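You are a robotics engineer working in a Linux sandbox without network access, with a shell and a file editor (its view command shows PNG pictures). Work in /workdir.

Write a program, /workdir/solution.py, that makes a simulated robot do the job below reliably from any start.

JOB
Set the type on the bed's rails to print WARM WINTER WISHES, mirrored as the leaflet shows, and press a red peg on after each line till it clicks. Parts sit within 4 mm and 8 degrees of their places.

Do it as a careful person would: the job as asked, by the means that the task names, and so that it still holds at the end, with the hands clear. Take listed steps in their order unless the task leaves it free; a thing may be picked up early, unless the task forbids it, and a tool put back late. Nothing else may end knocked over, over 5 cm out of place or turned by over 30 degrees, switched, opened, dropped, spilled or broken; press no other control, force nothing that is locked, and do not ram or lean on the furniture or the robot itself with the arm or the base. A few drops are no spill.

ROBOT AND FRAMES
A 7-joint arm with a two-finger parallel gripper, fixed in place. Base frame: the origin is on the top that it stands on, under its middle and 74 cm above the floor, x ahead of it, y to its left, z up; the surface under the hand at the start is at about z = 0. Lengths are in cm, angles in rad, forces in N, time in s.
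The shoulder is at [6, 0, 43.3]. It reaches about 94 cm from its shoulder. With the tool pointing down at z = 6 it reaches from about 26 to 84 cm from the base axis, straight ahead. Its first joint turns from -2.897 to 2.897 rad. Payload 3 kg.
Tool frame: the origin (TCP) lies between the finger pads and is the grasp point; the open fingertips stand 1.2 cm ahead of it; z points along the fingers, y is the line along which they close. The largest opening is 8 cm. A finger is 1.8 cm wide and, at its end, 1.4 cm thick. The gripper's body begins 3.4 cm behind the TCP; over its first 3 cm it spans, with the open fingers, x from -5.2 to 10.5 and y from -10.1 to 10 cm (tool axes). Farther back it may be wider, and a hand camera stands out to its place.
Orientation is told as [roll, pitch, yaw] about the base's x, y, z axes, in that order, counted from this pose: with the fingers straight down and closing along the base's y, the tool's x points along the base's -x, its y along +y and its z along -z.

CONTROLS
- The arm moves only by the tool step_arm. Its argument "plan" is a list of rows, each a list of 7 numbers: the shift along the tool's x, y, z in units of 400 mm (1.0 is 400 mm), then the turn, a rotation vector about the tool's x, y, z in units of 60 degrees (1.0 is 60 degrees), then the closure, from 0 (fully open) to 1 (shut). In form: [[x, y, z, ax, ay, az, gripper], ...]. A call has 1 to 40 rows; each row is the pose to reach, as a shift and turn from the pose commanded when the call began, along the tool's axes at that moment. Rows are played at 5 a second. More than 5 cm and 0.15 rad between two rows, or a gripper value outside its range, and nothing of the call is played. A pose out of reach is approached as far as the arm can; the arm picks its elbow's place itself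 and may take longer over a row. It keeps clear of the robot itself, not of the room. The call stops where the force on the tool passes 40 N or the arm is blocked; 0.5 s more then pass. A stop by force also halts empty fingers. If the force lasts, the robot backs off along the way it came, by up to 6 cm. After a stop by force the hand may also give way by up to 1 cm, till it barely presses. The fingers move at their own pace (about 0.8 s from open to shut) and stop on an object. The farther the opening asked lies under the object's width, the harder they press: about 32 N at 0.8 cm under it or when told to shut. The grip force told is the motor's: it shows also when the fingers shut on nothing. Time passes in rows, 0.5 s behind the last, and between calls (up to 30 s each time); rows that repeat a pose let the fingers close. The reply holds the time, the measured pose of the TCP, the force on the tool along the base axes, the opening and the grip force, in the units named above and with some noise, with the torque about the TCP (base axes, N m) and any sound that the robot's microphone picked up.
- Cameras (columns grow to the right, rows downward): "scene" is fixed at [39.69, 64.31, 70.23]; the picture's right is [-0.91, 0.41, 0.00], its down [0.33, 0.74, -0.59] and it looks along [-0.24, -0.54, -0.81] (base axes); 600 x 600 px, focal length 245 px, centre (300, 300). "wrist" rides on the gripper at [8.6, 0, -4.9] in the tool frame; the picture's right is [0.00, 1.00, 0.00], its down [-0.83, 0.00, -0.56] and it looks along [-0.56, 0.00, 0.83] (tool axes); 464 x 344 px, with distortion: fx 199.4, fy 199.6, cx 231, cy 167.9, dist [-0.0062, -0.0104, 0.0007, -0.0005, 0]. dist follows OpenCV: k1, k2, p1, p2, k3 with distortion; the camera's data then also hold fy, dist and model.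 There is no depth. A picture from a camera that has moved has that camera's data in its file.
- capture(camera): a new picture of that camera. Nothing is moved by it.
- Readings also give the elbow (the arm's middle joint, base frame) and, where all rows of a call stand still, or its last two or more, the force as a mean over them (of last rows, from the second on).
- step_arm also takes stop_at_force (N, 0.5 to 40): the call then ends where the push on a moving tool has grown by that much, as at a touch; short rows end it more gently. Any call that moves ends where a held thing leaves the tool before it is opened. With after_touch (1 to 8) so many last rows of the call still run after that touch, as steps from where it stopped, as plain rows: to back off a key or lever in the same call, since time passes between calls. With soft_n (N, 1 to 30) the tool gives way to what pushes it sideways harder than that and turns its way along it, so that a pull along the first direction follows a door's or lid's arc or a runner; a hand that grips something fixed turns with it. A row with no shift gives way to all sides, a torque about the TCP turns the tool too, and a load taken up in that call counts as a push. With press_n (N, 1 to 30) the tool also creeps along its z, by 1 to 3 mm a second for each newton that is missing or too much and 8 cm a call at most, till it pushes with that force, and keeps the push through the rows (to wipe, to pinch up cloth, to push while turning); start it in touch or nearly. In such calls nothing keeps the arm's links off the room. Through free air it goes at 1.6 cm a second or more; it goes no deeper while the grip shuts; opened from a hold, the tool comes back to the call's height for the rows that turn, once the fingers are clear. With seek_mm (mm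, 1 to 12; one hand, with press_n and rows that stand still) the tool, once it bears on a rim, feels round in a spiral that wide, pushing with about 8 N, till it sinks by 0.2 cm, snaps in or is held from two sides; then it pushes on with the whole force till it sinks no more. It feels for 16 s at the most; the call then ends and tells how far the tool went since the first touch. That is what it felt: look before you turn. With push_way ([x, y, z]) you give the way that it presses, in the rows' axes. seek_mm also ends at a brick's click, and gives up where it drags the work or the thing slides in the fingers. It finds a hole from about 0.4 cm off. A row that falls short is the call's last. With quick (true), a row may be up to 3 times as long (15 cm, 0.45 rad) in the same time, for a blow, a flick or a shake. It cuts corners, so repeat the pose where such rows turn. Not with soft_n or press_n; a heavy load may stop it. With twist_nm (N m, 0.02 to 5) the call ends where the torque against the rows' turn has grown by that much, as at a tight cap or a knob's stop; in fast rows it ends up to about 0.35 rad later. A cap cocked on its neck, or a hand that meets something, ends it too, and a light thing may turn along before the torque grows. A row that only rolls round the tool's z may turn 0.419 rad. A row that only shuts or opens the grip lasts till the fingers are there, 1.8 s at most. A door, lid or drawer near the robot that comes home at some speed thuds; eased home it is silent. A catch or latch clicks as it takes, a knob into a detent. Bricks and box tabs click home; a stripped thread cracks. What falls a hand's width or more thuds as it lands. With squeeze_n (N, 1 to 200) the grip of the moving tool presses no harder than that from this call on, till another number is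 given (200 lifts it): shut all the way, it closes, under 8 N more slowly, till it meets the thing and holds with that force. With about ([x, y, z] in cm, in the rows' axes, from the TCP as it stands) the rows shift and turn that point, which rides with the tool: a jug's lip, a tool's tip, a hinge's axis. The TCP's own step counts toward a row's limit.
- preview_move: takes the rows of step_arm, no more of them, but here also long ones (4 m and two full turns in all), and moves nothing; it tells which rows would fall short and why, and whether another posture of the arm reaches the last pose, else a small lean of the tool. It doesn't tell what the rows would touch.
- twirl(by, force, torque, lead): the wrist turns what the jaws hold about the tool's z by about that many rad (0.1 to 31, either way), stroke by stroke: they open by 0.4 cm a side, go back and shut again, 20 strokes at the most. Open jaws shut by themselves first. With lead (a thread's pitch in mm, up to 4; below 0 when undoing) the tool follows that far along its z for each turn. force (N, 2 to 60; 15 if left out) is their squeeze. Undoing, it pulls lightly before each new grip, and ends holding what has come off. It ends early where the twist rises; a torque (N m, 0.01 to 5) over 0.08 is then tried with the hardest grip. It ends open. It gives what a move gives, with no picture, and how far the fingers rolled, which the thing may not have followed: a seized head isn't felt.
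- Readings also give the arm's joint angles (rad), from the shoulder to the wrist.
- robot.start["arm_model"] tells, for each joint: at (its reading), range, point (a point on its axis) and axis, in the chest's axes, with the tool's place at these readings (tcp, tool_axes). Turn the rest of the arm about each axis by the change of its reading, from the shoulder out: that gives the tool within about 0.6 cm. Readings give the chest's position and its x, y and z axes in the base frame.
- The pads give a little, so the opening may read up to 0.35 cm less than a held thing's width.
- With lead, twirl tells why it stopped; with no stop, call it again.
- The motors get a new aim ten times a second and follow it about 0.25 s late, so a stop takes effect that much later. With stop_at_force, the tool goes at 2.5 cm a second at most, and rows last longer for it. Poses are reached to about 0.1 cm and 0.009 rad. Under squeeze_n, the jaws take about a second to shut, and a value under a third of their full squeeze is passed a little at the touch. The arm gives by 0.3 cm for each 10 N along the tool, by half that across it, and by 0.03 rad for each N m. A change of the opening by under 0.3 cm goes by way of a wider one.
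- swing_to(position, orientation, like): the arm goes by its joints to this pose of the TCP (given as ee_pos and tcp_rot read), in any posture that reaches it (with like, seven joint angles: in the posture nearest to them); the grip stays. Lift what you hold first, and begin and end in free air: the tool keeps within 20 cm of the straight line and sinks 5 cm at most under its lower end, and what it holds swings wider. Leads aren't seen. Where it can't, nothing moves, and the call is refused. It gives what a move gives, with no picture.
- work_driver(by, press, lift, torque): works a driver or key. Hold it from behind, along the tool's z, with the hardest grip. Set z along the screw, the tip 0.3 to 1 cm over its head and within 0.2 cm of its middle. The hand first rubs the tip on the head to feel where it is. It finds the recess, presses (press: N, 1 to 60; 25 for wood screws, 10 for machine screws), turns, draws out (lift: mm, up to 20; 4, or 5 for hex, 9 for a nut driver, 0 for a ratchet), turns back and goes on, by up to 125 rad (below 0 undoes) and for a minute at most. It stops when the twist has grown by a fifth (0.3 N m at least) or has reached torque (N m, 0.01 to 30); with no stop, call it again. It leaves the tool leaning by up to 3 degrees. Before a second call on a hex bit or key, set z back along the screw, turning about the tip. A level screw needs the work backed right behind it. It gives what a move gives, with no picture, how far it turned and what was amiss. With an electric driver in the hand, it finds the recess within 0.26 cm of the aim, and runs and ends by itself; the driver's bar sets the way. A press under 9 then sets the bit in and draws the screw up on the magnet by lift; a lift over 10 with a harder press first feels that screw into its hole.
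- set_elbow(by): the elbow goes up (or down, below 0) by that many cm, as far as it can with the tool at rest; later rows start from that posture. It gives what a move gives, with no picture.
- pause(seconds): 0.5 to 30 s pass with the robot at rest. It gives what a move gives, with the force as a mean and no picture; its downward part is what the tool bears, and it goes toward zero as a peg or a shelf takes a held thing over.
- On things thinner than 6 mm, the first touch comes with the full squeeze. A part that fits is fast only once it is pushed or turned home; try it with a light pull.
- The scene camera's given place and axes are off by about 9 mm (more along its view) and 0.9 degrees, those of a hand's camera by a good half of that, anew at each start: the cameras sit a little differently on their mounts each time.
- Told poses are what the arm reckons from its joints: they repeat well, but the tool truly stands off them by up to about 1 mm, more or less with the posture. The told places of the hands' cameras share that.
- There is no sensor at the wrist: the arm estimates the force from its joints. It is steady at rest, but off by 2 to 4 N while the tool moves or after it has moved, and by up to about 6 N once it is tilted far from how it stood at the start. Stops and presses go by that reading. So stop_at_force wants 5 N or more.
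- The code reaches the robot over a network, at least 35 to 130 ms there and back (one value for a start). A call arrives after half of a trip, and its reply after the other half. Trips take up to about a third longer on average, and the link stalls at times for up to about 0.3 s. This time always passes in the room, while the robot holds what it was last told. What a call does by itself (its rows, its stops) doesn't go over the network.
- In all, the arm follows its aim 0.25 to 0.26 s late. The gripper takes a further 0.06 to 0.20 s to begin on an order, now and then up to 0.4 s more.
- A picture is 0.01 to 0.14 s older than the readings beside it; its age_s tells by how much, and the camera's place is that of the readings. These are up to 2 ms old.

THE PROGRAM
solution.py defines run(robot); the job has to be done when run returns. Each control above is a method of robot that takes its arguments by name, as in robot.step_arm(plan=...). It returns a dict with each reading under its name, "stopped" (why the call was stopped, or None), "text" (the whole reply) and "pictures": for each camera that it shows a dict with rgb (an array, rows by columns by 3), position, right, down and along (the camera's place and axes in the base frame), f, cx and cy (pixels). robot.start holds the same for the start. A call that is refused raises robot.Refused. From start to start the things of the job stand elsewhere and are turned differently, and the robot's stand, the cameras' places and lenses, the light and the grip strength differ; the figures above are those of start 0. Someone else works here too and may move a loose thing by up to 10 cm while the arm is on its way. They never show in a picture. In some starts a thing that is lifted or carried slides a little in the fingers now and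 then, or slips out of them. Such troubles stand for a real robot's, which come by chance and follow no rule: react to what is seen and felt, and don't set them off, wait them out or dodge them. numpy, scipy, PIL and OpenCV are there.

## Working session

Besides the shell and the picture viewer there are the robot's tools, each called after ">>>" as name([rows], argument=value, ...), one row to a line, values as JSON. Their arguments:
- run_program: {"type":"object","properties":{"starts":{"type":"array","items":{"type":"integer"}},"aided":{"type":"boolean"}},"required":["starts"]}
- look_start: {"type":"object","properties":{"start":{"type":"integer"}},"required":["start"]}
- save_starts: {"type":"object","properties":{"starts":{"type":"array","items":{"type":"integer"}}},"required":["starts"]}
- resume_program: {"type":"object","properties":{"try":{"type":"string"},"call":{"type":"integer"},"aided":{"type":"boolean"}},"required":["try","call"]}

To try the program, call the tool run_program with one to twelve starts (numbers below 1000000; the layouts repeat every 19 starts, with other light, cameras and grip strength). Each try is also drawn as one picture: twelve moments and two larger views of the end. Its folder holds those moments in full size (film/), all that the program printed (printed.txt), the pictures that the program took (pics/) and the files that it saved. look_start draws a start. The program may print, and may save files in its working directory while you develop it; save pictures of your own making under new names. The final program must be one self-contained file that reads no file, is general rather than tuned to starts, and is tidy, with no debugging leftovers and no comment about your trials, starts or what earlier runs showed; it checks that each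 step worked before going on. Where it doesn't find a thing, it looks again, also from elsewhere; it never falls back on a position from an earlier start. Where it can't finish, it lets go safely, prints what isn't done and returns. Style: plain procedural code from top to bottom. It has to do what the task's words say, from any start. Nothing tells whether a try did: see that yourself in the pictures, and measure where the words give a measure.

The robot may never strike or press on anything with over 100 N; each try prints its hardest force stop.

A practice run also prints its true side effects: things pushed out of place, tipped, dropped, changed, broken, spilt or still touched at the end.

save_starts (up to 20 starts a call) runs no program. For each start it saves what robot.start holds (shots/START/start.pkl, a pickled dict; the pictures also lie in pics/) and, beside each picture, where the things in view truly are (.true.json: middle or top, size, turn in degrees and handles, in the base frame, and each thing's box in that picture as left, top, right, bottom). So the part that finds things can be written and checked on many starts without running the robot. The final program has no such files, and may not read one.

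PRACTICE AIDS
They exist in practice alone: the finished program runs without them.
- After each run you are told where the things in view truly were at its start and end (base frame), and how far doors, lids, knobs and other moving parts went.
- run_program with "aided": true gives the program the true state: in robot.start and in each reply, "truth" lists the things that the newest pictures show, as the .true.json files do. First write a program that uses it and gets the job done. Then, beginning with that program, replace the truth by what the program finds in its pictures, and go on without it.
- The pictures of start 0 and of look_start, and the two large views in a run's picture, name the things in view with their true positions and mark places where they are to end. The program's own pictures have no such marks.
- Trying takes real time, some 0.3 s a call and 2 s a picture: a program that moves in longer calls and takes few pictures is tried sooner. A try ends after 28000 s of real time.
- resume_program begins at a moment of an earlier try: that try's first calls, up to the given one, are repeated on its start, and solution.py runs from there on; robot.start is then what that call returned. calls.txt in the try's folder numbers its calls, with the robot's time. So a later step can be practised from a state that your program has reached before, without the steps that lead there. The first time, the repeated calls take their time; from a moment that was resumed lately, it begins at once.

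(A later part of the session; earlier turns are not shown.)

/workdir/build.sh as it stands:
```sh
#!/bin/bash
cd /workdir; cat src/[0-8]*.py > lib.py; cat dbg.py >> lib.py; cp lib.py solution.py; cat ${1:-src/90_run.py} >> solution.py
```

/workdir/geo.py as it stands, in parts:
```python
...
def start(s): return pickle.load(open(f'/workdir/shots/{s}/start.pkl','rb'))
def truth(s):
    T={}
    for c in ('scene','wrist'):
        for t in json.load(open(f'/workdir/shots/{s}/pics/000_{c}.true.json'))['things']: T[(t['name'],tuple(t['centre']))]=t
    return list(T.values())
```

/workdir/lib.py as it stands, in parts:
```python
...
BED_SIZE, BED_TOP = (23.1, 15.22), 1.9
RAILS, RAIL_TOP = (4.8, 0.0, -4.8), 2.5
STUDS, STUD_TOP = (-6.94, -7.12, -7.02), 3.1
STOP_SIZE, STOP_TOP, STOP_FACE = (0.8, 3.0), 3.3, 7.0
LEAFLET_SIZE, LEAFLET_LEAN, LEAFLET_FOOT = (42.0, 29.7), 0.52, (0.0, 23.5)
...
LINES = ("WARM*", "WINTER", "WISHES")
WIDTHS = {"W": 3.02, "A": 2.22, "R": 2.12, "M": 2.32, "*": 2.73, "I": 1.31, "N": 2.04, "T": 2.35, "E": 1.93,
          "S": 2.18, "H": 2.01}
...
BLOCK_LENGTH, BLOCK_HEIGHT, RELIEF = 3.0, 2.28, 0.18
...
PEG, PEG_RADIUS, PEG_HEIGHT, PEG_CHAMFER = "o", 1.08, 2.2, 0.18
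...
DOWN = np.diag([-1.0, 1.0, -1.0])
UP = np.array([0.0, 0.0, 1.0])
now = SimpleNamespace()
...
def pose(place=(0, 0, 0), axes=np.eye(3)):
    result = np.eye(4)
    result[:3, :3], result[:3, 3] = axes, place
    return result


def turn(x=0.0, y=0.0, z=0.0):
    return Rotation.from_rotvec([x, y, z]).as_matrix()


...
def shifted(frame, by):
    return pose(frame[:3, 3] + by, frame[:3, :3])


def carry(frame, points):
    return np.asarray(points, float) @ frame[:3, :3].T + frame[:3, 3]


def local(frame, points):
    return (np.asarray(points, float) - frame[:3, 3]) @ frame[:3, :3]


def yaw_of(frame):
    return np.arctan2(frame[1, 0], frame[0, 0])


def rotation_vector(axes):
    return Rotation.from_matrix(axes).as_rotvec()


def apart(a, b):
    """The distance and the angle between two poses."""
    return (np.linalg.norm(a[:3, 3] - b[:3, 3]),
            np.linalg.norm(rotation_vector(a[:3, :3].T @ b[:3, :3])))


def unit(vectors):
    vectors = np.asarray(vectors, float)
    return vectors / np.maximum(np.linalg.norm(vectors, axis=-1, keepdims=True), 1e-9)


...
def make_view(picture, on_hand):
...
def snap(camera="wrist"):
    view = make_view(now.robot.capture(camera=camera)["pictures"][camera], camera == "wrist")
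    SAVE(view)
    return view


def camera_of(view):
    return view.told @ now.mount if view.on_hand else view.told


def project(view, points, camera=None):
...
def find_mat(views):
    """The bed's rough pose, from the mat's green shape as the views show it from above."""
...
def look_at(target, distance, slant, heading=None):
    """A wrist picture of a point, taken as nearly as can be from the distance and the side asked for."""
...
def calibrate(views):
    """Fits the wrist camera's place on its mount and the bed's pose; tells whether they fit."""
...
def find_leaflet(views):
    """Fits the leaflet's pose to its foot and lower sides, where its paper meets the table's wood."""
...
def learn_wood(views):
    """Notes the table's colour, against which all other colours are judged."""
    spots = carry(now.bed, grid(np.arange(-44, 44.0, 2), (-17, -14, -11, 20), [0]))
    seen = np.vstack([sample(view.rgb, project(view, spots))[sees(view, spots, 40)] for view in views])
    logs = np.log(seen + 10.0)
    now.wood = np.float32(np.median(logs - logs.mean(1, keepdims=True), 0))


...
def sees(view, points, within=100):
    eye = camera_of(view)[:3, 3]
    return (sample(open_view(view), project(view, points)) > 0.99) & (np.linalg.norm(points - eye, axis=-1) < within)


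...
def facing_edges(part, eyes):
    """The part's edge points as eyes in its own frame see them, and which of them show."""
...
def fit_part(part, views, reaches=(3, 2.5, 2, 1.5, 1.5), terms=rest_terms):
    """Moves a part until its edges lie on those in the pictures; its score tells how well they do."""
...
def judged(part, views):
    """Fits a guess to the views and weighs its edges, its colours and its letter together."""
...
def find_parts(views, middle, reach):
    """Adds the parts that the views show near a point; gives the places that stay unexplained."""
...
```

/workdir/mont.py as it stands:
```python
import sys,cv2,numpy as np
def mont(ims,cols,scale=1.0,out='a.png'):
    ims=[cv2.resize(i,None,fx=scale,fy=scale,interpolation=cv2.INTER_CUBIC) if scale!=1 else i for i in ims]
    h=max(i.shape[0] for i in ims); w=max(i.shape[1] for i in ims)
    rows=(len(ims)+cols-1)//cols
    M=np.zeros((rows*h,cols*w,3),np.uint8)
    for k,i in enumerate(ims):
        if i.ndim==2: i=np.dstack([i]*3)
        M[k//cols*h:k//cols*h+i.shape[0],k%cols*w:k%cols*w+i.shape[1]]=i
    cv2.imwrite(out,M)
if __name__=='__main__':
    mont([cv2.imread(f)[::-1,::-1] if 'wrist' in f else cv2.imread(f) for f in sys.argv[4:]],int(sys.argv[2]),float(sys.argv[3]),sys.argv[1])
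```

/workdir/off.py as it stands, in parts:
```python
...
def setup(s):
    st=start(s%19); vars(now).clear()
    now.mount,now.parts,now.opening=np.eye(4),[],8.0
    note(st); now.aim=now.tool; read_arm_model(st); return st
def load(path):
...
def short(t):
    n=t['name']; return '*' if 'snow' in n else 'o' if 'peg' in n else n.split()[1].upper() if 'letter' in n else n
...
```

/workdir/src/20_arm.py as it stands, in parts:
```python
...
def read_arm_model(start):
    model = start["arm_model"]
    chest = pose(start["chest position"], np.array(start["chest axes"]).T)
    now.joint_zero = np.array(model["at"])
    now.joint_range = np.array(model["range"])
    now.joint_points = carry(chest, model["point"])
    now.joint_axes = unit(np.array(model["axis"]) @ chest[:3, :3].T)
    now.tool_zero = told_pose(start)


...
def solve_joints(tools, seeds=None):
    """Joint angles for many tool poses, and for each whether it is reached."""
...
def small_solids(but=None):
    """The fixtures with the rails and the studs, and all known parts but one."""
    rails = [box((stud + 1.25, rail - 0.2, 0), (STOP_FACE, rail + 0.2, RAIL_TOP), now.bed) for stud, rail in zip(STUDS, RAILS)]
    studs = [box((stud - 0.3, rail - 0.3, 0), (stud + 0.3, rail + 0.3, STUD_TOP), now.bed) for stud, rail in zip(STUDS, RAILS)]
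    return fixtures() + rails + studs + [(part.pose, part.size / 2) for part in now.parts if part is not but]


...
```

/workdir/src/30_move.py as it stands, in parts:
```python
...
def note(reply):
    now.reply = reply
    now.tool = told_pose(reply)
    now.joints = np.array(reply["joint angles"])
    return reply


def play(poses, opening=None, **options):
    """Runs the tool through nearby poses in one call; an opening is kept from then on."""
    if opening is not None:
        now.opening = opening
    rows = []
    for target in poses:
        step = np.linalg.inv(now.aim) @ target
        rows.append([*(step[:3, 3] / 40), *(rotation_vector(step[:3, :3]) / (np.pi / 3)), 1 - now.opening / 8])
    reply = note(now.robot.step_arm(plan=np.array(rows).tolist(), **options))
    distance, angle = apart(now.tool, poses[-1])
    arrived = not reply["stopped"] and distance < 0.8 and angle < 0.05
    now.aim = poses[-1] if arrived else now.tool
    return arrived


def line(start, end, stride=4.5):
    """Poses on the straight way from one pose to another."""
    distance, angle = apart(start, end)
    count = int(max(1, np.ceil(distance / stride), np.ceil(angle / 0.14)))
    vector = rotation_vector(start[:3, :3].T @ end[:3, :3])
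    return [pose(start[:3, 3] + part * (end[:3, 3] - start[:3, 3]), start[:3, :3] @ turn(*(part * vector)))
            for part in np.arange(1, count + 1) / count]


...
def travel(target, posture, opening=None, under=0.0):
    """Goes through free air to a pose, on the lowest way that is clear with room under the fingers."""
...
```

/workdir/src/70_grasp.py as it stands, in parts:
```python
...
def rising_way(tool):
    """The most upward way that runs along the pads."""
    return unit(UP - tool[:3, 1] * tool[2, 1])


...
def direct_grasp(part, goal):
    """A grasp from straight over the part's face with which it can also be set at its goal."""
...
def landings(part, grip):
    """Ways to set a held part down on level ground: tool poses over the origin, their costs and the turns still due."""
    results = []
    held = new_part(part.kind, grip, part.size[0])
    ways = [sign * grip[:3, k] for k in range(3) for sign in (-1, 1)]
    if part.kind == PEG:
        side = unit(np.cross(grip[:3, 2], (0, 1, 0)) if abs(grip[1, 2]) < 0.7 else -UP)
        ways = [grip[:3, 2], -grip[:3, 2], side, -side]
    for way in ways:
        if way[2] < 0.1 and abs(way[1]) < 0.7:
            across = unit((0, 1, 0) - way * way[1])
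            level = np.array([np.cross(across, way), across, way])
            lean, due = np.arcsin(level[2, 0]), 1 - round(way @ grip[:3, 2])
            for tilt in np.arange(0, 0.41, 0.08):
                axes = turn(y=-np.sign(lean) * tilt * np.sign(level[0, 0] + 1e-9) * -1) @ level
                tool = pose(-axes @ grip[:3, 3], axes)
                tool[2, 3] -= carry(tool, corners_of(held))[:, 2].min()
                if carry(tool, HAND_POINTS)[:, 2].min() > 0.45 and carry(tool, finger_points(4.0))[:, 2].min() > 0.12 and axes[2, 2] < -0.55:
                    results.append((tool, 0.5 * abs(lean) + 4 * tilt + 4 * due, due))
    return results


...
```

```bash
cd /workdir && python - <<'E'
p='/workdir/src/70_grasp.py'; s=open(p).read()
s=s.replace("lean, due = np.arcsin(level[2, 0]), 1","lean, due = np.arctan2(way[0], -way[2]), 1")
s=s.replace("turn(y=-np.sign(lean) * tilt * np.sign(level[0, 0] + 1e-9) * -1) @ level","turn(y=-np.sign(lean) * tilt) @ level")
open(p,'w').write(s)
p='/workdir/src/30_move.py'; s=open(p).read()
s=s.replace('''    now.joints = np.array(reply["joint angles"])
''','''    now.joints = np.array(reply["joint angles"])
    if now.held:
        now.held.pose = now.tool @ now.grip
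''')
s=s.replace("now.aim","now.tool")
old=s[s.index("    distance, angle = apart(now.tool, poses[-1])"):s.index("def line(")]
s=s.replace(old,'''    distance, angle = apart(now.tool, poses[-1])
    return not reply["stopped"] and distance < 1.2 and angle < 0.05


''')
open(p,'w').write(s)
p='/workdir/src/20_arm.py'; s=open(p).read()
s=s.replace("for part in now.parts if part is not but]","for part in now.parts\n                                         if part is not but and part is not now.held]")
open(p,'w').write(s)
p='/workdir/off.py'; s=open(p).read()
s=s.replace("now.mount,now.parts,now.opening=np.eye(4),[],8.0","now.mount,now.parts,now.opening,now.held=np.eye(4),[],8.0,None")
open(p,'w').write(s)
E
cat > dbg.py <<'E'


import pickle as _pk, time as _tm
_T0 = _tm.time(); _N = [0]; _V = []; _CALLS = [0]
def DBG(*a):
    with open("log.txt", "a") as f: print('[%d %d c%d v%d]' % (_tm.time() - _T0, getattr(now, 'reply', {}).get('clock', 0), _CALLS[0], _N[0] - 1), *[np.round(x, 2).tolist() if isinstance(x, (np.ndarray, float)) else x for x in a], file=f)
def _state():
    return {k: v for k, v in vars(now).items() if k not in ('robot', 'views')} | {'reply': {k: v for k, v in now.reply.items() if k != 'pictures'}}
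def SAVE(view):
    view.number = _N[0]; _N[0] += 1
    with open('views.pkl', 'ab') as f:
        _pk.dump({k: v for k, v in vars(view).items() if k in ('told', 'on_hand', 'tool', 'opening', 'rgb', 'focal', 'centre', 'dist', 'number')} | {'state': _state(), 'call': _CALLS[0], 'truth': getattr(now.robot, 'truth', None)}, f)
def CHECK(name):
    DBG('CHECK', name)
    _pk.dump(_state(), open('state_%d.pkl' % _CALLS[0], 'wb'))
def RESTORE(robot, path):
    vars(now).update(_pk.load(open('/workdir/runs/' + path, 'rb'))); now.robot = COUNTED(robot); _CALLS[0] = int(path.split('_')[-1][:-4])
class COUNTED:
    def __init__(self, robot): self.robot, self.start, self.Refused = robot, robot.start, robot.Refused
    def __getattr__(self, name):
        if name == 'truth': return None
        def call(**k):
            r = getattr(self.robot, name)(**k); _CALLS[0] += 1
            if 'truth' in r: self.truth = r['truth']
            if r.get('stopped') or 'click' in r.get('text', '') or 'thud' in r.get('text', '') or 'ound' in r.get('text', ''): DBG('TEXT', r['text'].split('\n')[0][:300], [l for l in r['text'].split('\n')[1:] if 'ound' in l or 'click' in l or 'thud' in l])
            return r
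        return call
E
cat > src/80_hand.py <<'E'


# ---------------------------------------------------------------- taking and setting down

def creep(target, force, stride=0.5):
    """Moves straight to a pose and stops at a touch; tells whether it got there."""
    return play(line(now.tool, target, max(stride, apart(now.tool, target)[0] / 40)), stop_at_force=force)


def grip_terms(part):
    """Equations for a small motion that would set a held part square and centred between the pads."""
    closing, axes = now.tool[:3, 1], part.pose[:3, :3]
    nearest = axes[:, np.abs(closing @ axes).argmax()]
    nearest = nearest * np.sign(nearest @ closing)
    if part.kind == PEG and abs(closing @ axes[:, 2]) < 0.7:
        nearest = unit(closing - axes[:, 2] * (closing @ axes[:, 2]))
    rows, wanted = np.zeros((3, 6)), np.zeros(3)
    rows[0, :3], wanted[0] = closing, closing @ (now.tool[:3, 3] - part.pose[:3, 3])
    rows[1:, 3:], wanted[1:] = now.tool[:3, [0, 2]].T, np.cross(nearest, closing) @ now.tool[:3, [0, 2]]
    return rows * 10, wanted * 10


def check_grip():
    """Measures in a picture how the held part sits in the fingers."""
    view = snap()
    fit_part(now.held, [view], (8, 6, 4, 3, 2, 2), grip_terms)
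    change = np.linalg.inv(now.grip) @ np.linalg.inv(now.tool) @ now.held.pose
    now.grip = now.grip @ change
    DBG('grip', now.held.kind, now.held.score, change[:3, 3], np.degrees(rotation_vector(change[:3, :3])), now.reply['gripper_width'])
    return view


def take(part, grasp):
    """Grips a part and lifts it; tells whether the hand then holds it."""
    rise = rising_way(grasp.tool)
    if not travel(shifted(grasp.tool, 5 * rise), grasp.posture, grasp.opening):
        return False
    before = part.pose
    view = snap()
    fit_part(part, [view], (6, 4))
    judged(part, [view])
    DBG('look', part.kind, part.worth, part.read, part.pose[:3, 3] - before[:3, 3], np.degrees(apart(before, part.pose)[1]))
    tool = part.pose @ np.linalg.inv(before) @ grasp.tool
    play(line(now.tool, shifted(tool, 2.2 * rise)))
    if not creep(tool, 8):
        return False
    DBG('at', now.tool[:3, 3] - tool[:3, 3], np.array(now.reply['force']))
    play([now.tool], 0.0)
    DBG('shut', now.reply['gripper_width'], grasp.width, now.reply['finger_force'], np.array(now.reply['force']))
    now.held, now.grip = part, grasp.grip
    return play(line(now.tool, shifted(now.tool, 4 * rise), 2.0))


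def survey():
    views, yaw = [], yaw_of(now.bed)
    for x, y, distance, slant, heading in SURVEY:
        views += look_at(carry(now.bed, (x, y, 1.5)), distance, slant, yaw + heading)
    return views


def begin(robot):
    vars(now).clear()
    now.robot, now.mount, now.parts, now.opening, now.held = COUNTED(robot), np.eye(4), [], 8.0, None
    note(robot.start)
    read_arm_model(robot.start)


SURVEY = [(0, 8, 28, 0.3, 1.57), (0, 0, 18, 0.42, 2.9), (0, 0, 17, 0.0, 1.57), (0, 0, 18, 0.42, 0.2), (-14, 19, 20, 0.3, 0.4),
          (-12, -14, 22, 0.2, 1.57), (-33, -11, 22, 0.2, 1.57), (-37, 5, 22, 0.2, 1.57), (-33, 18, 21, 0.1, 1.57), (-11, 19, 21, 0.0, 1.57),
          (11, 19, 21, 0.0, 1.57), (32, 18, 21, 0.1, 1.57), (34, 4, 22, 0.2, 1.57), (29, -8, 22, 0.2, 1.57), (9, -14, 22, 0.2, 1.57), (14, 19, 20, 0.3, 2.7)]


def slot_pose(row, column):
    line = LINES[row]
    x = STOP_FACE - sum(WIDTHS[letter] + 0.03 for letter in line[:column + 1]) + WIDTHS[line[column]] / 2
    return now.bed @ pose((x, RAILS[row], BED_TOP + BLOCK_HEIGHT / 2))


def peg_pose(row):
    return now.bed @ pose((STUDS[row], RAILS[row], BED_TOP + PEG_HEIGHT / 2))


def prepare(robot):
    begin(robot)
    first = [make_view(robot.start["pictures"][name], name == "wrist") for name in ("scene", "wrist")]
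    for view in first: SAVE(view)
    score, now.bed = find_mat(first[:1])
    now.leaflet = now.bed @ pose((*LEAFLET_FOOT, 0), turn(x=np.pi / 2 - LEAFLET_LEAN))
    views = survey()
    calibrate(views[:4]); calibrate(views); find_leaflet(views); learn_wood(views)
    doubts = find_parts(views, carry(now.bed, (0, -1, 0)), (52, 32))
    DBG(''.join(sorted(part.kind for part in now.parts)), len(doubts))
    CHECK('surveyed')
E
cat > exp3.py <<'E'


def choose(kind, goal):
    options = [(direct_grasp(part, goal), part) for part in now.parts if part.kind == kind and part.slot is None]
    return min([o for o in options if o[0]], key=lambda o: o[0].total, default=(None, None))


def over(goal, height):
    tool = shifted(goal, height) @ np.linalg.inv(now.grip)
    return tool


def try_block(kind, row, column, dy=0.0):
    goal = slot_pose(row, column)
    grasp, part = choose(kind, shifted(goal, UP * 0.6))
    if not grasp: return
    DBG('----', kind, row, column, grasp.total)
    if not take(part, grasp): return
    back = -0.25 * now.bed[:3, 0]
    tool = over(goal, back + 3 * UP)
    travel(tool, solve_joints([tool])[0][0], under=2.3)
    check_grip()
    goal = shifted(goal, dy * now.bed[:3, 1])
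    play(line(now.tool, over(goal, back + 1.0 * UP)))
    check_grip()
    play([over(goal, back + 0.9 * UP)])
    DBG('before', local(goal, now.held.pose[:3, 3]), np.array(now.reply['force']))
    ok = creep(over(goal, back - 0.4 * UP), 6, 0.1)
    DBG('down', dy, ok, local(goal, now.held.pose[:3, 3]), np.array(now.reply['force']))
    check_grip()
    h = local(goal, now.held.pose[:3, 3])[2]
    ok = creep(over(goal, max(h, 0) * UP + 0.05 * UP), 6, 0.1)
    DBG('slid', ok, local(goal, now.held.pose[:3, 3]), np.array(now.reply['force']))
    now.held, part.slot = None, (row, column)
    play([now.tool], 3.4)
    DBG('open', now.reply['gripper_width'], np.array(now.reply['force']))
    play(line(now.tool, shifted(now.tool, 2 * UP), 0.5) + [shifted(now.tool, 5 * UP)])
    view = snap(); judged(part, [view])
    DBG('placed', part.worth, local(goal, part.pose[:3, 3]), np.degrees(rotation_vector(goal[:3, :3].T @ part.pose[:3, :3])))
    CHECK('placed')


def run(robot):
    prepare(robot)
    try_block('W', 0, 0)
    try_block('A', 0, 1)
    try_block('W', 1, 0)
    try_block('I', 1, 1)
    goal = peg_pose(0)
    grasp, part = choose(PEG, shifted(goal, UP * 1.3))
    take(part, grasp)
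    tool = over(goal, 3 * UP)
    travel(tool, solve_joints([tool])[0][0], under=2.3)
    check_grip()
    play(line(now.tool, over(goal, 1.6 * UP)))
    check_grip()
    CHECK('peg')
    ok = creep(over(goal, -0.3 * UP), 6, 0.1)
    DBG('down', ok, local(goal, now.held.pose[:3, 3]), np.array(now.reply['force']))
    for k in range(4):
        ok = creep(shifted(now.tool, -0.8 * UP), 10 + 7 * k, 0.1)
        DBG('press', ok, local(goal, now.held.pose[:3, 3]), np.array(now.reply['force']), now.reply['text'])
        check_grip()
    now.held = None
    play([now.tool], 3.0)
    play(line(now.tool, shifted(now.tool, 5 * UP)))
    view = snap(); judged(part, [view])
    DBG('placed', part.worth, local(goal, part.pose[:3, 3]), np.degrees(rotation_vector(goal[:3, :3].T @ part.pose[:3, :3])))
E
./build.sh exp3.py; python -c "import solution"
```

```text
(no output)
```

>>> run_program(starts=[0], aided=true)

```text
start 0: the program ran to its end; ended at 166 s after 124 calls; force stops 0; side effects: none; picture: runs/011_start0/film.png
truly, at the start (base frame, cm): letter w block middle [27.9, 19.4, 1.2], turned 91.0 degrees; letter a block middle [45.3, 23.6, 2.1], turned -155.0 degrees; letter r block middle [25.5, 6.6, 1.2], turned -127.0 degrees; letter m block middle [22.1, 12.6, 1.2], turned -116.0 degrees; snowflake block middle [33.4, -19.4, 2.1], turned 42.0 degrees; letter w block middle [31.0, -6.8, 2.1], turned 68.0 degrees; letter i block middle [30.9, -13.9, 2.1], turned 22.0 degrees; letter n block middle [61.0, 12.2, 2.1], turned 34.0 degrees; letter t block middle [61.4, 39.2, 1.2], turned 49.0 degrees; letter e block middle [19.9, -29.9, 1.2], turned -165.0 degrees; letter r block middle [43.4, 38.8, 1.2], turned 121.0 degrees; letter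 w block middle [26.1, -9.8, 2.1], turned 140.0 degrees; letter i block middle [45.4, 32.8, 1.2], turned 75.0 degrees; letter h block middle [51.9, 0.6, 2.1], turned 3.0 degrees; letter e block middle [58.4, 1.1, 2.1], turned -164.0 degrees; letter s block middle [30.9, -28.4, 2.1], turned -163.0 degrees
truly, at the end (base frame, cm): letter w block middle [40.6, -0.8, 3.2], turned -135.0 degrees; letter a block middle [42.5, 1.0, 3.2], turned -135.0 degrees; letter r block middle [25.5, 6.6, 1.2], turned -127.0 degrees; letter m block middle [22.1, 12.6, 1.2], turned -116.0 degrees; letter w block middle [37.1, 2.5, 3.2], turned -135.0 degrees; letter n block middle [61.0, 12.2, 2.1], turned 34.0 degrees; letter t block middle [61.4, 39.2, 1.2], turned 49.0 degrees; letter e block middle [19.9, -29.9, 1.2], turned -165.0 degrees; letter r block middle [43.4, 38.8, 1.2], turned 121.0 degrees; letter w block middle [26.1, -9.8, 2.1], turned 140.0 degrees; letter i block middle [38.7, 4.0, 3.2], turned 45.0 degrees; letter h block middle [51.9, 0.6, 2.1], turned 3.0 degrees; letter e block middle [58.4, 1.1, 2.1], turned -164.0 degrees; letter s block middle [30.9, -28.4, 2.1], turned -163.0 degrees; red locking peg middle [49.3, 7.8, 3.2], turned 53.0 degrees; red locking peg middle [31.1, 28.6, 1.1], turned -149.0 degrees
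```

```bash
cd /workdir && grep -v travel runs/011_start0/log.txt | cut -c1-420; cat runs/011_start0/printed.txt | head
```

```text
[42 36 c32 v17] calib [-0.19, -0.26, 0.86] [0.22, -0.08, -0.14] [41.01, 6.26] -135.01 761 0.29
[43 36 c32 v17] calib [-0.18, -0.22, 0.86] [0.33, -0.11, -0.09] [41.0, 6.25] -135.1 1833 0.28
[43 36 c32 v17] leaflet [-0.94, 22.78] -3.86 514
[49 36 c32 v17] *AEEHIIMNRRSSTWWWooo 0
[49 36 c32 v17] CHECK surveyed
[49 36 c32 v17] ---- W 0 0 0.49
[57 47 c34 v18] look W 0.84 0.96 [0.02, -0.1, 0.0] 0.33
[59 49 c36 v18] at [0.03, 0.02, 0.05] [-0.1, -0.6, -0.3]
[60 50 c37 v18] shut 2.94 3.0 32.1 [-0.1, -0.6, -0.6]
[72 60 c41 v19] grip W 0.56 [0.06, 0.0, 0.01] [0.74, 0.01, 1.15] 2.94
[75 61 c43 v20] grip W 0.54 [-0.04, 0.1, 0.07] [-0.15, -1.13, -0.89] 2.94
[76 61 c44 v20] before [-0.25, 0.05, 0.92] [2.4, 3.4, -2.2]
[82 61 c45 v20] TEXT clock: 64.4 []
[82 64 c45 v20] down 0.0 False [-0.27, 0.06, 0.25] [-0.8, 0.0, 1.0]
[83 64 c46 v21] grip W 0.55 [0.06, -0.09, -0.06] [0.14, 0.2, 0.6] 2.94
[86 64 c47 v21] TEXT clock: 65.8 []
[86 65 c47 v21] slid False [-0.23, -0.03, 0.19] [-0.4, 0.7, 0.0]
[88 66 c48 v21] open 3.44 [-1.0, 0.8, 0.0]
[90 68 c50 v22] placed 0.81 [-0.03, -0.03, 0.0] [-0.09, -0.04, -0.1]
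[90 68 c50 v22] CHECK placed
[90 68 c50 v22] ---- A 0 1 0.34
[97 77 c52 v23] look A 1.08 0.96 [-0.06, -0.05, 0.03] 1.08
[99 79 c54 v23] at [-0.02, -0.0, -0.07] [-0.2, -0.8, -0.7]
[100 81 c55 v23] shut 2.94 3.0 31.9 [-0.3, 0.1, -0.1]
[107 84 c58 v24] grip A 0.5 [-0.03, 0.03, 0.06] [0.57, 0.32, -0.88] 2.94
[108 85 c60 v25] grip A 0.53 [-0.12, -0.01, -0.06] [-0.42, 0.38, 0.91] 2.94
[109 86 c61 v25] before [-0.19, 0.04, 0.86] [-0.2, 0.7, -1.0]
[112 86 c62 v25] TEXT clock: 88.2 []
[112 88 c62 v25] down 0.0 False [-0.2, 0.05, 0.52] [-1.0, 0.6, 0.0]
[114 88 c63 v26] grip A 0.52 [0.01, 0.02, 0.03] [-0.3, -0.19, 0.54] 2.94
[116 89 c64 v26] slid True [-0.12, 0.01, 0.64] [2.7, 2.2, -1.3]
[118 91 c65 v26] open 3.44 [-0.5, 1.3, -0.7]
[120 93 c67 v27] placed 0.11 [-0.66, -0.02, 0.0] [0.03, 0.03, -0.06]
[120 93 c67 v27] CHECK placed
[120 93 c67 v27] ---- W 1 0 1.66
[123 94 c69 v28] look W 0.92 0.95 [0.02, -0.08, 0.0] 0.6
[124 97 c71 v28] at [0.01, -0.02, 0.02] [-0.4, -0.4, -0.1]
[126 99 c72 v28] shut 2.94 3.0 31.8 [0.1, -0.4, -0.2]
[136 105 c75 v29] grip W 0.56 [0.17, 0.01, -0.03] [-0.64, 0.63, -1.73] 2.94
[139 106 c77 v30] grip W 0.61 [0.03, 0.01, -0.01] [0.25, -0.2, 0.81] 2.94
[140 107 c78 v30] before [-0.27, 0.01, 0.93] [-0.6, -1.0, -0.8]
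[145 107 c79 v30] TEXT clock: 110.2 []
[145 110 c79 v30] down 0.0 False [-0.28, 0.02, 0.14] [-0.5, 0.3, -0.3]
[145 110 c80 v31] grip W 0.51 [0.04, -0.01, 0.01] [0.36, -0.14, 1.15] 2.94
[148 111 c81 v31] slid True [0.01, -0.04, 0.17] [0.4, 0.2, 0.2]
[150 112 c82 v31] open 3.44 [-0.4, 1.3, 0.1]
[152 114 c84 v32] placed 0.73 [0.11, -0.04, 0.0] [-0.05, -0.1, 0.07]
[152 114 c84 v32] CHECK placed
[152 114 c84 v32] ---- I 1 1 0.31
[155 117 c86 v33] look I 0.76 0.96 [-0.0, 0.01, 0.0] 2.9
[157 119 c88 v33] at [-0.03, 0.08, -0.05] [1.1, 1.0, 0.7]
[159 121 c89 v33] shut 2.94 3.0 32.3 [-0.7, -0.1, 0.0]
[164 124 c92 v34] grip I 0.7 [0.28, 0.01, -0.16] [-0.35, 16.82, 0.84] 2.94
[167 125 c94 v35] grip I 0.79 [-0.09, 0.01, 0.02] [-0.21, 0.37, -0.58] 2.94
[168 126 c95 v35] before [-0.29, -0.0, 0.92] [0.8, 0.9, -1.1]
[171 126 c96 v35] TEXT clock: 129.3 []
[171 129 c96 v35] down 0.0 False [-0.24, -0.03, 0.16] [0.5, 0.8, -0.1]
[172 129 c97 v36] grip I 0.65 [0.13, -0.03, -0.03] [-0.07, 0.11, -0.22] 2.94
[174 130 c98 v36] slid True [0.02, 0.0, 0.14] [-0.3, 1.0, -0.5]
[176 131 c99 v36] open 3.44 [-0.1, 0.4, -0.6]
[178 133 c101 v37] placed 0.63 [0.14, 0.03, 0.0] [0.08, -0.07, -0.79]
[178 133 c101 v37] CHECK placed
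[183 136 c103 v38] look o 0.84 0.0 [0.09, 0.03, -0.0] 26.98
[185 139 c105 v38] at [-0.04, -0.0, -0.08] [-0.5, 0.7, -0.5]
[187 141 c106 v38] shut 2.11 2.16 32.3 [-0.6, 0.6, -0.6]
[199 149 c110 v39] grip o 0.9 [0.06, 0.02, 0.02] [0.41, 2.58, -0.04] 2.11
[202 150 c112 v40] grip o 0.83 [-0.03, -0.01, -0.01] [-0.54, 0.46, -0.03] 2.11
[202 150 c112 v40] CHECK peg
[210 150 c113 v40] TEXT clock: 155.0 []
[210 155 c113 v40] down False [-0.05, -0.02, 0.11] [-1.5, -0.2, 0.0]
[214 155 c114 v40] TEXT clock: 156.7 []
[214 156 c114 v40] press False [-0.03, -0.02, 0.11] [0.3, 0.1, -0.8] clock: 156.7
ee_pos: [49.36, 7.85, 3.94]
tcp_rot: [-0.005, 0.049, 0.78]
force: [0.3, 0.1, -0.8]
moment: [-0.15, -0.07, 0.02]
gripper_width: 2.11
finger_force: 31.7
joint angles: [0.253, 0.672, -0.054, 2.426, 0.019, 0.084, -0.588]
elbow: [31.4, 6.1, 62.89]
joints allow a turn about the tool's z of: [3.491, -4.014]
chest position: [0.01, -0.03, 43.31]
chest axes: [[1.0, 0.0, 0.0], [0.0, 1.0, 0.0], [0.0, 0.0, 1.0]]
stopped in row 6: the force on the tool changed by as much as was asked; the commanded pose now lies on the row's line, as far along as the tool got
[216 156 c115 v41] grip o 0.77 [0.16, 0.03, 0.04] [0.3, 1.11, 0.0] 2.11
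[221 156 c116 v41] TEXT clock: 158.9 []
[221 158 c116 v41] press False [0.13, 0.01, 0.15] [0.2, 0.2, -0.3] clock: 158.9
ee_pos: [49.36, 7.85, 3.94]
tcp_rot: [-0.005, 0.049, 0.78]
force: [0.2, 0.2, -0.3]
moment: [-0.16, -0.04, 0.03]
gripper_width: 2.11
finger_force: 32.2
joint angles: [0.251, 0.672, -0.052, 2.426, 0.017, 0.084, -0.588]
elbow: [31.4, 6.1, 62.89]
joints allow a turn about the tool's z of: [3.491, -4.014]
chest position: [0.01, -0.03, 43.31]
chest axes: [[1.0, 0.0, 0.0], [0.0, 1.0, 0.0], [0.0, 0.0, 1.0]]
stopped in row 8: the force on the tool changed by as much as was asked; the commanded pose now lies on the row's line, as far along as the tool got
[222 158 c117 v42] grip o 0.74 [0.0, 0.01, -0.0] [1.18, 2.14, -0.08] 2.11
[228 161 c118 v42] press True [0.12, 0.05, 0.08] [-7.6, -1.0, 20.8] clock: 161.4
ee_pos: [49.39, 7.83, 3.87]
tcp_rot: [-0.004, 0.051, 0.78]
force: [-7.6, -1.0, 20.8]
moment: [-0.19, 0.04, 0.03]
gripper_width: 2.11
finger_force: 32.1
joint angles: [0.248, 0.674, -0.051, 2.424, 0.017, 0.086, -0.588]
elbow: [31.49, 6.01, 62.9]
joints allow a turn about the tool's z of: [3.491, -4.014]
chest position: [-0.0, -0.03, 43.31]
chest axes: [[1.0, 0.0, 0.0003], [0.0, 1.0, 0.0001], [-0.0003, -0.0001, 1.0]]
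[229 161 c119 v43] grip o 0.78 [-0.04, -0.03, 0.05] [-1.18, -0.8, 0.07] 2.11
[234 163 c120 v43] press True [0.03, -0.0, -0.18] [-9.1, -1.3, 35.5] clock: 163.7
ee_pos: [49.41, 7.88, 3.57]
tcp_rot: [-0.005, 0.047, 0.78]
force: [-9.1, -1.3, 35.5]
moment: [-0.12, 0.14, 0.01]
gripper_width: 2.11
finger_force: 31.9
joint angles: [0.248, 0.684, -0.049, 2.419, 0.017, 0.077, -0.586]
elbow: [31.6, 6.11, 62.59]
joints allow a turn about the tool's z of: [3.491, -4.014]
chest position: [-0.01, -0.03, 43.31]
chest axes: [[1.0, 0.0, 0.0006], [0.0, 1.0, 0.0001], [-0.0006, -0.0001, 1.0]]
[235 163 c121 v44] grip o 0.75 [0.05, 0.04, 0.32] [0.4, -3.28, -0.03] 2.11
[240 166 c124 v45] placed 0.37 [-0.13, 0.01, -0.0] [0.01, -0.0, -8.65]
```

```bash
cd /workdir && export OMP_NUM_THREADS=1 OPENBLAS_NUM_THREADS=1; cat >> off.py <<'E'
def restore(v):
    vars(now).update(v.state)
def overlay(v,parts,scale=2.0,box_=None):
    im=cv2.resize(v.rgb[:,:,::-1],None,fx=scale,fy=scale,interpolation=cv2.INTER_CUBIC)
    im=np.clip(im*(190/max(np.percentile(im,95),40)),0,255).astype(np.uint8).copy()
    for part in parts:
        pts,shown=facing_edges(part,local(part.pose,camera_of(v)[:3,3])); sp=carry(part.pose,pts[shown])
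        sp=sp[(local(camera_of(v),sp)[:,2]>2)&sees(v,sp)]
        for a in (project(v,sp)+.5)*scale-.5: cv2.circle(im,(int(a[0]*8),int(a[1]*8)),8,(255,255,0),-1,cv2.LINE_AA,3)
    if box_: im=im[int(box_[1]*scale):int(box_[3]*scale),int(box_[0]*scale):int(box_[2]*scale)]
    im=im[::-1,::-1].copy(); cv2.putText(im,str(v.number),(4,18),0,0.6,(0,255,255),2)
    return im
def show(v,scale=1.5,box_=None,marks=True):
    restore(v); return overlay(v,now.parts if marks else [],scale,box_)
E
cat > v2.py <<'E'
from off import *
V=load(glob.glob('runs/%s*'%sys.argv[1])[0]); setup(0)
cols,scale,mode=int(sys.argv[2]),float(sys.argv[3]),sys.argv[4]
b=(130,90,334,320) if 'c' in mode else None
N={v.number:v for v in V}
mont([show(N[int(k)],scale,b,'m' in mode) for k in sys.argv[5:]],cols,1,'a.png')
E
python v2.py 011_start0 4 2.3 cm 20 21 24 26 27 35 40 45
```

```text
(no output)
```

View /workdir/a.png

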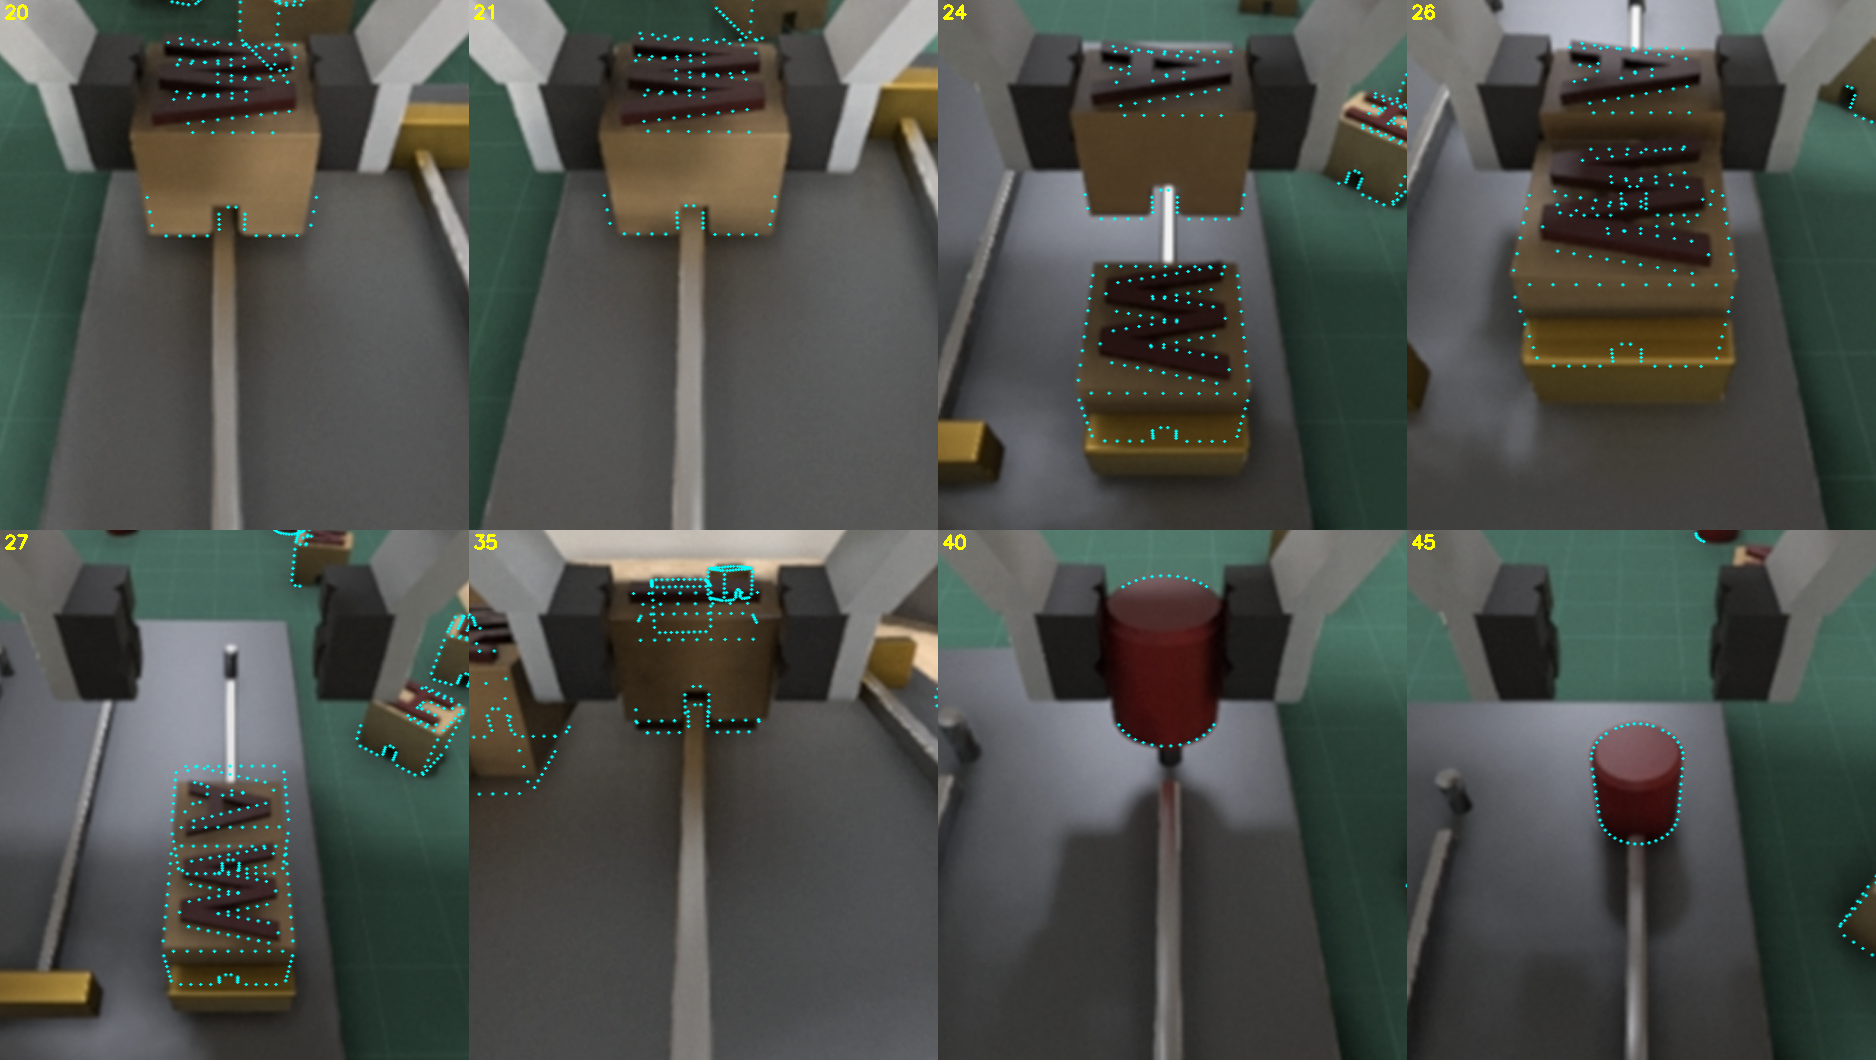

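```bash
cd /workdir && export OMP_NUM_THREADS=1 OPENBLAS_NUM_THREADS=1; cat > t13.py <<'E'
from off import *
V=load(glob.glob('runs/%s*'%sys.argv[1])[0]); setup(0)
for v,w in zip(V[18:],V[19:]+[V[-1]]):
    restore(v)
    T=[t for t in v.truth or [] if np.linalg.norm(np.array(t['centre'])-v.tool[:3,3])<7.5 and ('block' in t['name'] or 'peg' in t['name'])]
    t=min(T,key=lambda t:np.linalg.norm(np.array(t['centre'])-v.tool[:3,3]),default=None)
    if t: print(v.number,short(t),'bed',local(now.bed,t['centre']),'tool',local(v.tool,t['centre']),t['yaw'],t['tilt'],'est',w.state['grip'][:3,3] if now.held else '')
print(V[-1].truth[0]); print([t for t in V[-1].truth if 'peg' in t['name']])
E
python t13.py 011_start0
```

```text
18 W bed [  0.001 -18.56    1.2  ] tool [-0.078 -0.003  5.85 ] 91.0 0 est 
19 W bed [5.336 4.783 6.   ] tool [-0.144 -0.064  0.931] -135.0 0 est [-0.062  0.003  0.883]
20 W bed [5.265 4.712 4.   ] tool [-0.141  0.014  0.92 ] -136.0 1 est [-0.024  0.101  0.816]
21 W bed [5.265 4.712 3.2  ] tool [-0.106 -0.045  0.908] -135.0 1 est [-0.08   0.014  0.873]
22 W bed [5.265 4.712 3.2  ] tool [-0.187  0.026  5.908] -135.0 0 est 
23 A bed [-15.288  -9.252   2.1  ] tool [-0.162  0.028  5.77 ] -155.0 0 est 
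24 A bed [2.296 4.707 6.1  ] tool [-0.063  0.065  0.84 ] -135.0 0 est [ 0.012 -0.028  0.828]
25 A bed [2.437 4.708 4.1  ] tool [-0.067  0.053  0.8  ] -135.0 1 est [-0.108 -0.017  0.889]
26 A bed [2.508 4.778 3.6  ] tool [-0.21   0.055  0.847] -135.0 1 est [-0.095 -0.035  0.858]
27 A bed [2.649 4.637 3.2  ] tool [-0.397  0.132  6.297] -135.0 0 est 
28 W bed [16.301  2.185  2.1  ] tool [ 0.524 -0.097  5.83 ] 68.0 0 est 
29 W bed [ 5.344 -0.025  6.   ] tool [-0.215 -0.034  0.945] -135.0 0 est [-0.162  0.012  0.969]
30 W bed [ 5.203 -0.025  4.1  ] tool [-0.101 -0.059  0.869] -133.0 1 est [-0.193  0.022  0.988]
31 W bed [ 5.132 -0.096  3.2  ] tool [-0.146 -0.09   0.957] -134.0 0 est [-0.232  0.008  0.981]
32 W bed [ 5.415 -0.096  3.2  ] tool [ 0.43  -0.01   5.931] -135.0 0 est 
33 I bed [-21.853 -15.698   1.2  ] tool [-0.488  0.041  5.791] 75.0 0 est 
34 I bed [ 2.94  -0.029  6.2  ] tool [-0.509 -0.119  0.819] 46.0 1 est [-0.772  0.008  1.048]
35 I bed [ 2.728 -0.1    4.2  ] tool [-0.598 -0.063  0.772] 45.0 17 est [-0.697  0.014  1.001]
36 I bed [ 2.869 -0.1    3.3  ] tool [-0.582 -0.054  0.863] 46.0 18 est [-0.808 -0.018  1.069]
37 I bed [ 3.223 -0.029  3.2  ] tool [ 0.744 -0.043  5.877] 45.0 0 est 
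{'name': 'letter w block', 'centre': [40.6, -0.8, 3.2], 'size': [3.0, 3.0, 2.3], 'yaw': -135.0, 'tilt': 0, 'foot_top_z': [2.1, 4.4]}
[]
```

```bash
cd /workdir && cat > exp4.py <<'E'


def over(goal, height):
    return shifted(goal, height) @ np.linalg.inv(now.grip)

def T(tag, goal):
    DBG(tag, local(goal, (now.tool @ now.grip)[:3, 3]), np.array(now.reply['force']), [l for l in now.reply['text'].split('\n') if ':' not in l[:25] and not l.startswith('joints')], [k for k in now.reply if k not in ('clock','ee_pos','tcp_rot','force','moment','gripper_width','finger_force','joint angles','elbow','chest position','chest axes','stopped','text','pictures')])

def run(robot):
    RESTORE(robot, '011_start0/state_112.pkl')
    note(robot.start)
    goal = peg_pose(0)
    now.grip = pose((0.0, 0, 0.85), turn(y=np.pi) @ turn(z=np.pi) @ np.eye(3))
    now.grip = pose((0.0, 0, 0.85), np.linalg.inv(now.tool)[:3, :3] @ goal[:3, :3])
    tool = pose(now.tool[:3, 3], turn(z=yaw_of(now.tool) + np.pi) @ DOWN)
    now.grip = pose((-0.05, 0, 0.85), tool[:3, :3].T @ goal[:3, :3])
    play([over(goal, 1.6 * UP)] * 2)
    play([over(goal, 1.5 * UP)] * 2)
    T('hover', goal); snap()
    ok = creep(over(goal, -0.3 * UP), 6, 0.1)
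    T('down', goal); snap()
    for f in (8, 14, 20, 26, 30):
        play([now.tool] * 8, press_n=f)
        T('press%d' % f, goal)
    snap()
    play([now.tool] * 4, press_n=30, seek_mm=3)
    T('seek', goal); snap()
    play([shifted(now.tool, UP * 0.5)])
    play([shifted(now.tool, UP * 0.3 * k) for k in range(1, 6)])
    T('pull', goal); snap()
E
./build.sh exp4.py
```

```text
(no output)
```

>>> resume_program(try="011_start0", call=112, aided=true)

```text
start 0: the program ran to its end; ended at 177 s after 16 calls; force stops 0; side effects: type quoin0 is still touched; picture: runs/012_start0/film.png
truly, at the start (base frame, cm): letter w block middle [27.9, 19.4, 1.2], turned 91.0 degrees; letter a block middle [45.3, 23.6, 2.1], turned -155.0 degrees; letter r block middle [25.5, 6.6, 1.2], turned -127.0 degrees; letter m block middle [22.1, 12.6, 1.2], turned -116.0 degrees; snowflake block middle [33.4, -19.4, 2.1], turned 42.0 degrees; letter w block middle [31.0, -6.8, 2.1], turned 68.0 degrees; letter i block middle [30.9, -13.9, 2.1], turned 22.0 degrees; letter n block middle [61.0, 12.2, 2.1], turned 34.0 degrees; letter t block middle [61.4, 39.2, 1.2], turned 49.0 degrees; letter e block middle [19.9, -29.9, 1.2], turned -165.0 degrees; letter r block middle [43.4, 38.8, 1.2], turned 121.0 degrees; letter w block middle [26.1, -9.8, 2.1], turned 140.0 degrees; letter i block middle [45.4, 32.8, 1.2], turned 75.0 degrees; letter h block middle [51.9, 0.6, 2.1], turned 3.0 degrees; letter e block middle [58.4, 1.1, 2.1], turned -164.0 degrees; letter s block middle [30.9, -28.4, 2.1], turned -163.0 degrees
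truly, at the end (base frame, cm): letter w block middle [40.6, -0.8, 3.2], turned -135.0 degrees; letter a block middle [42.5, 1.0, 3.2], turned -135.0 degrees; letter r block middle [25.5, 6.6, 1.2], turned -127.0 degrees; letter m block middle [22.1, 12.6, 1.2], turned -116.0 degrees; letter w block middle [37.1, 2.5, 3.2], turned -135.0 degrees; letter n block middle [61.0, 12.2, 2.1], turned 34.0 degrees; letter t block middle [61.4, 39.2, 1.2], turned 49.0 degrees; letter e block middle [19.9, -29.9, 1.2], turned -165.0 degrees; letter r block middle [43.4, 38.8, 1.2], turned 121.0 degrees; letter w block middle [26.1, -9.8, 2.1], turned 140.0 degrees; letter i block middle [38.7, 4.0, 3.2], turned 45.0 degrees; letter h block middle [51.9, 0.5, 2.1], turned 3.0 degrees; letter e block middle [58.4, 1.1, 2.1], turned -164.0 degrees; letter s block middle [30.9, -28.4, 2.1], turned -163.0 degrees; red locking peg middle [49.3, 7.8, 5.2], turned 53.0 degrees; red locking peg middle [31.1, 28.6, 1.1], turned -149.0 degrees
```

```bash
cd /workdir && cat runs/012_start0/log.txt | cut -c1-520
```

```text
[185 152 c114 v-1] hover [-0.04, 0.02, 1.46] [-0.2, 1.0, 0.7] [] ["joints allow a turn about the tool's z of", 'truth']
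[193 152 c116 v0] TEXT clock: 156.8 []
[193 156 c116 v0] down [-0.09, 0.0, 0.09] [2.3, 1.4, -4.3] [] ["joints allow a turn about the tool's z of", 'heard', 'stopped in row 16', 'truth']
[200 159 c118 v1] press8 [-0.1, 0.0, 0.09] [0.0, 1.6, 9.3] [] ['mean force', "joints allow a turn about the tool's z of", 'truth']
[205 161 c119 v1] press14 [-0.1, 0.0, 0.09] [-2.4, 1.1, 14.7] [] ['mean force', "joints allow a turn about the tool's z of", 'truth']
[210 163 c120 v1] press20 [-0.11, 0.0, 0.08] [-3.6, 1.0, 20.2] [] ['mean force', "joints allow a turn about the tool's z of", 'truth']
[215 165 c121 v1] press26 [-0.14, 0.02, -0.26] [-5.9, 0.4, 24.7] [] ['mean force', "joints allow a turn about the tool's z of", 'truth']
[222 167 c122 v1] press30 [-0.15, 0.03, -0.27] [-8.9, -0.3, 30.4] [] ['mean force', "joints allow a turn about the tool's z of", 'truth']
[241 167 c124 v2] TEXT clock: 174.3 []
[241 174 c124 v2] seek [-0.1, 0.02, -0.29] [-0.3, 0.5, 1.9] ['the tool went since the first touch: [-0.02, -0.04, -0.02]'] ['mean force', "joints allow a turn about the tool's z of", 'the tool went since the first touch', 'heard', 'stopped in row 4', 'truth']
[248 176 c127 v3] pull [-0.13, 0.02, 1.76] [-1.6, 0.0, -0.6] [] ["joints allow a turn about the tool's z of", 'truth']
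```

```bash
cd /workdir && python - <<'E'
s=open('dbg.py').read()
a=s.index("            if r.get('stopped') or 'click'"); b=s.index("            return r")
s=s[:a]+"            if r.get('stopped') or 'heard' in r: DBG('STOP', name, str(r.get('stopped'))[:70], '| HEARD', r.get('heard'))\n"+s[b:]
open('dbg.py','w').write(s)
s=open('exp4.py').read()
s=s.replace("[k for k in now.reply if k not in ('clock','ee_pos','tcp_rot','force','moment','gripper_width','finger_force','joint angles','elbow','chest position','chest axes','stopped','text','pictures')]","now.reply.get('mean force')")
a=s.index("    for f in (8, 14")
s=s[:a]+'''    for k in range(6):
        play([shifted(now.tool, UP * 0.1)] * 3)
        T('pull', goal)
    snap()
    play([shifted(now.tool, UP * 1.5)])
    T('up', goal)
    for d in (0.12, 0.2, 0.3):
        g = shifted(goal, now.bed[:3, 1] * d)
        play([over(g, 1.6 * UP)] * 2)
        play([over(g, 1.5 * UP)] * 2)
        T('hover', goal)
        ok = creep(over(g, -0.3 * UP), 6, 0.1)
        T('down', goal)
        play([now.tool] * 4, press_n=15, seek_mm=4)
        T('seek', goal)
        play([shifted(now.tool, UP * 1.5)])
'''
open('exp4.py','w').write(s)
E
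./build.sh exp4.py; grep -rn "heard" runs/012_start0/*.txt | head -3 | cut -c1-300
```

```text
runs/012_start0/log.txt:3:[193 156 c116 v0] down [-0.09, 0.0, 0.09] [2.3, 1.4, -4.3] [] ["joints allow a turn about the tool's z of", 'heard', 'stopped in row 16', 'truth']
runs/012_start0/log.txt:10:[241 174 c124 v2] seek [-0.1, 0.02, -0.29] [-0.3, 0.5, 1.9] ['the tool went since the first touch: [-0.02, -0.04, -0.02]'] ['mean force', "joints allow a turn about the tool's z of", 'the tool went since the first touch', 'heard', 'stopped in row 4', 'truth']
```

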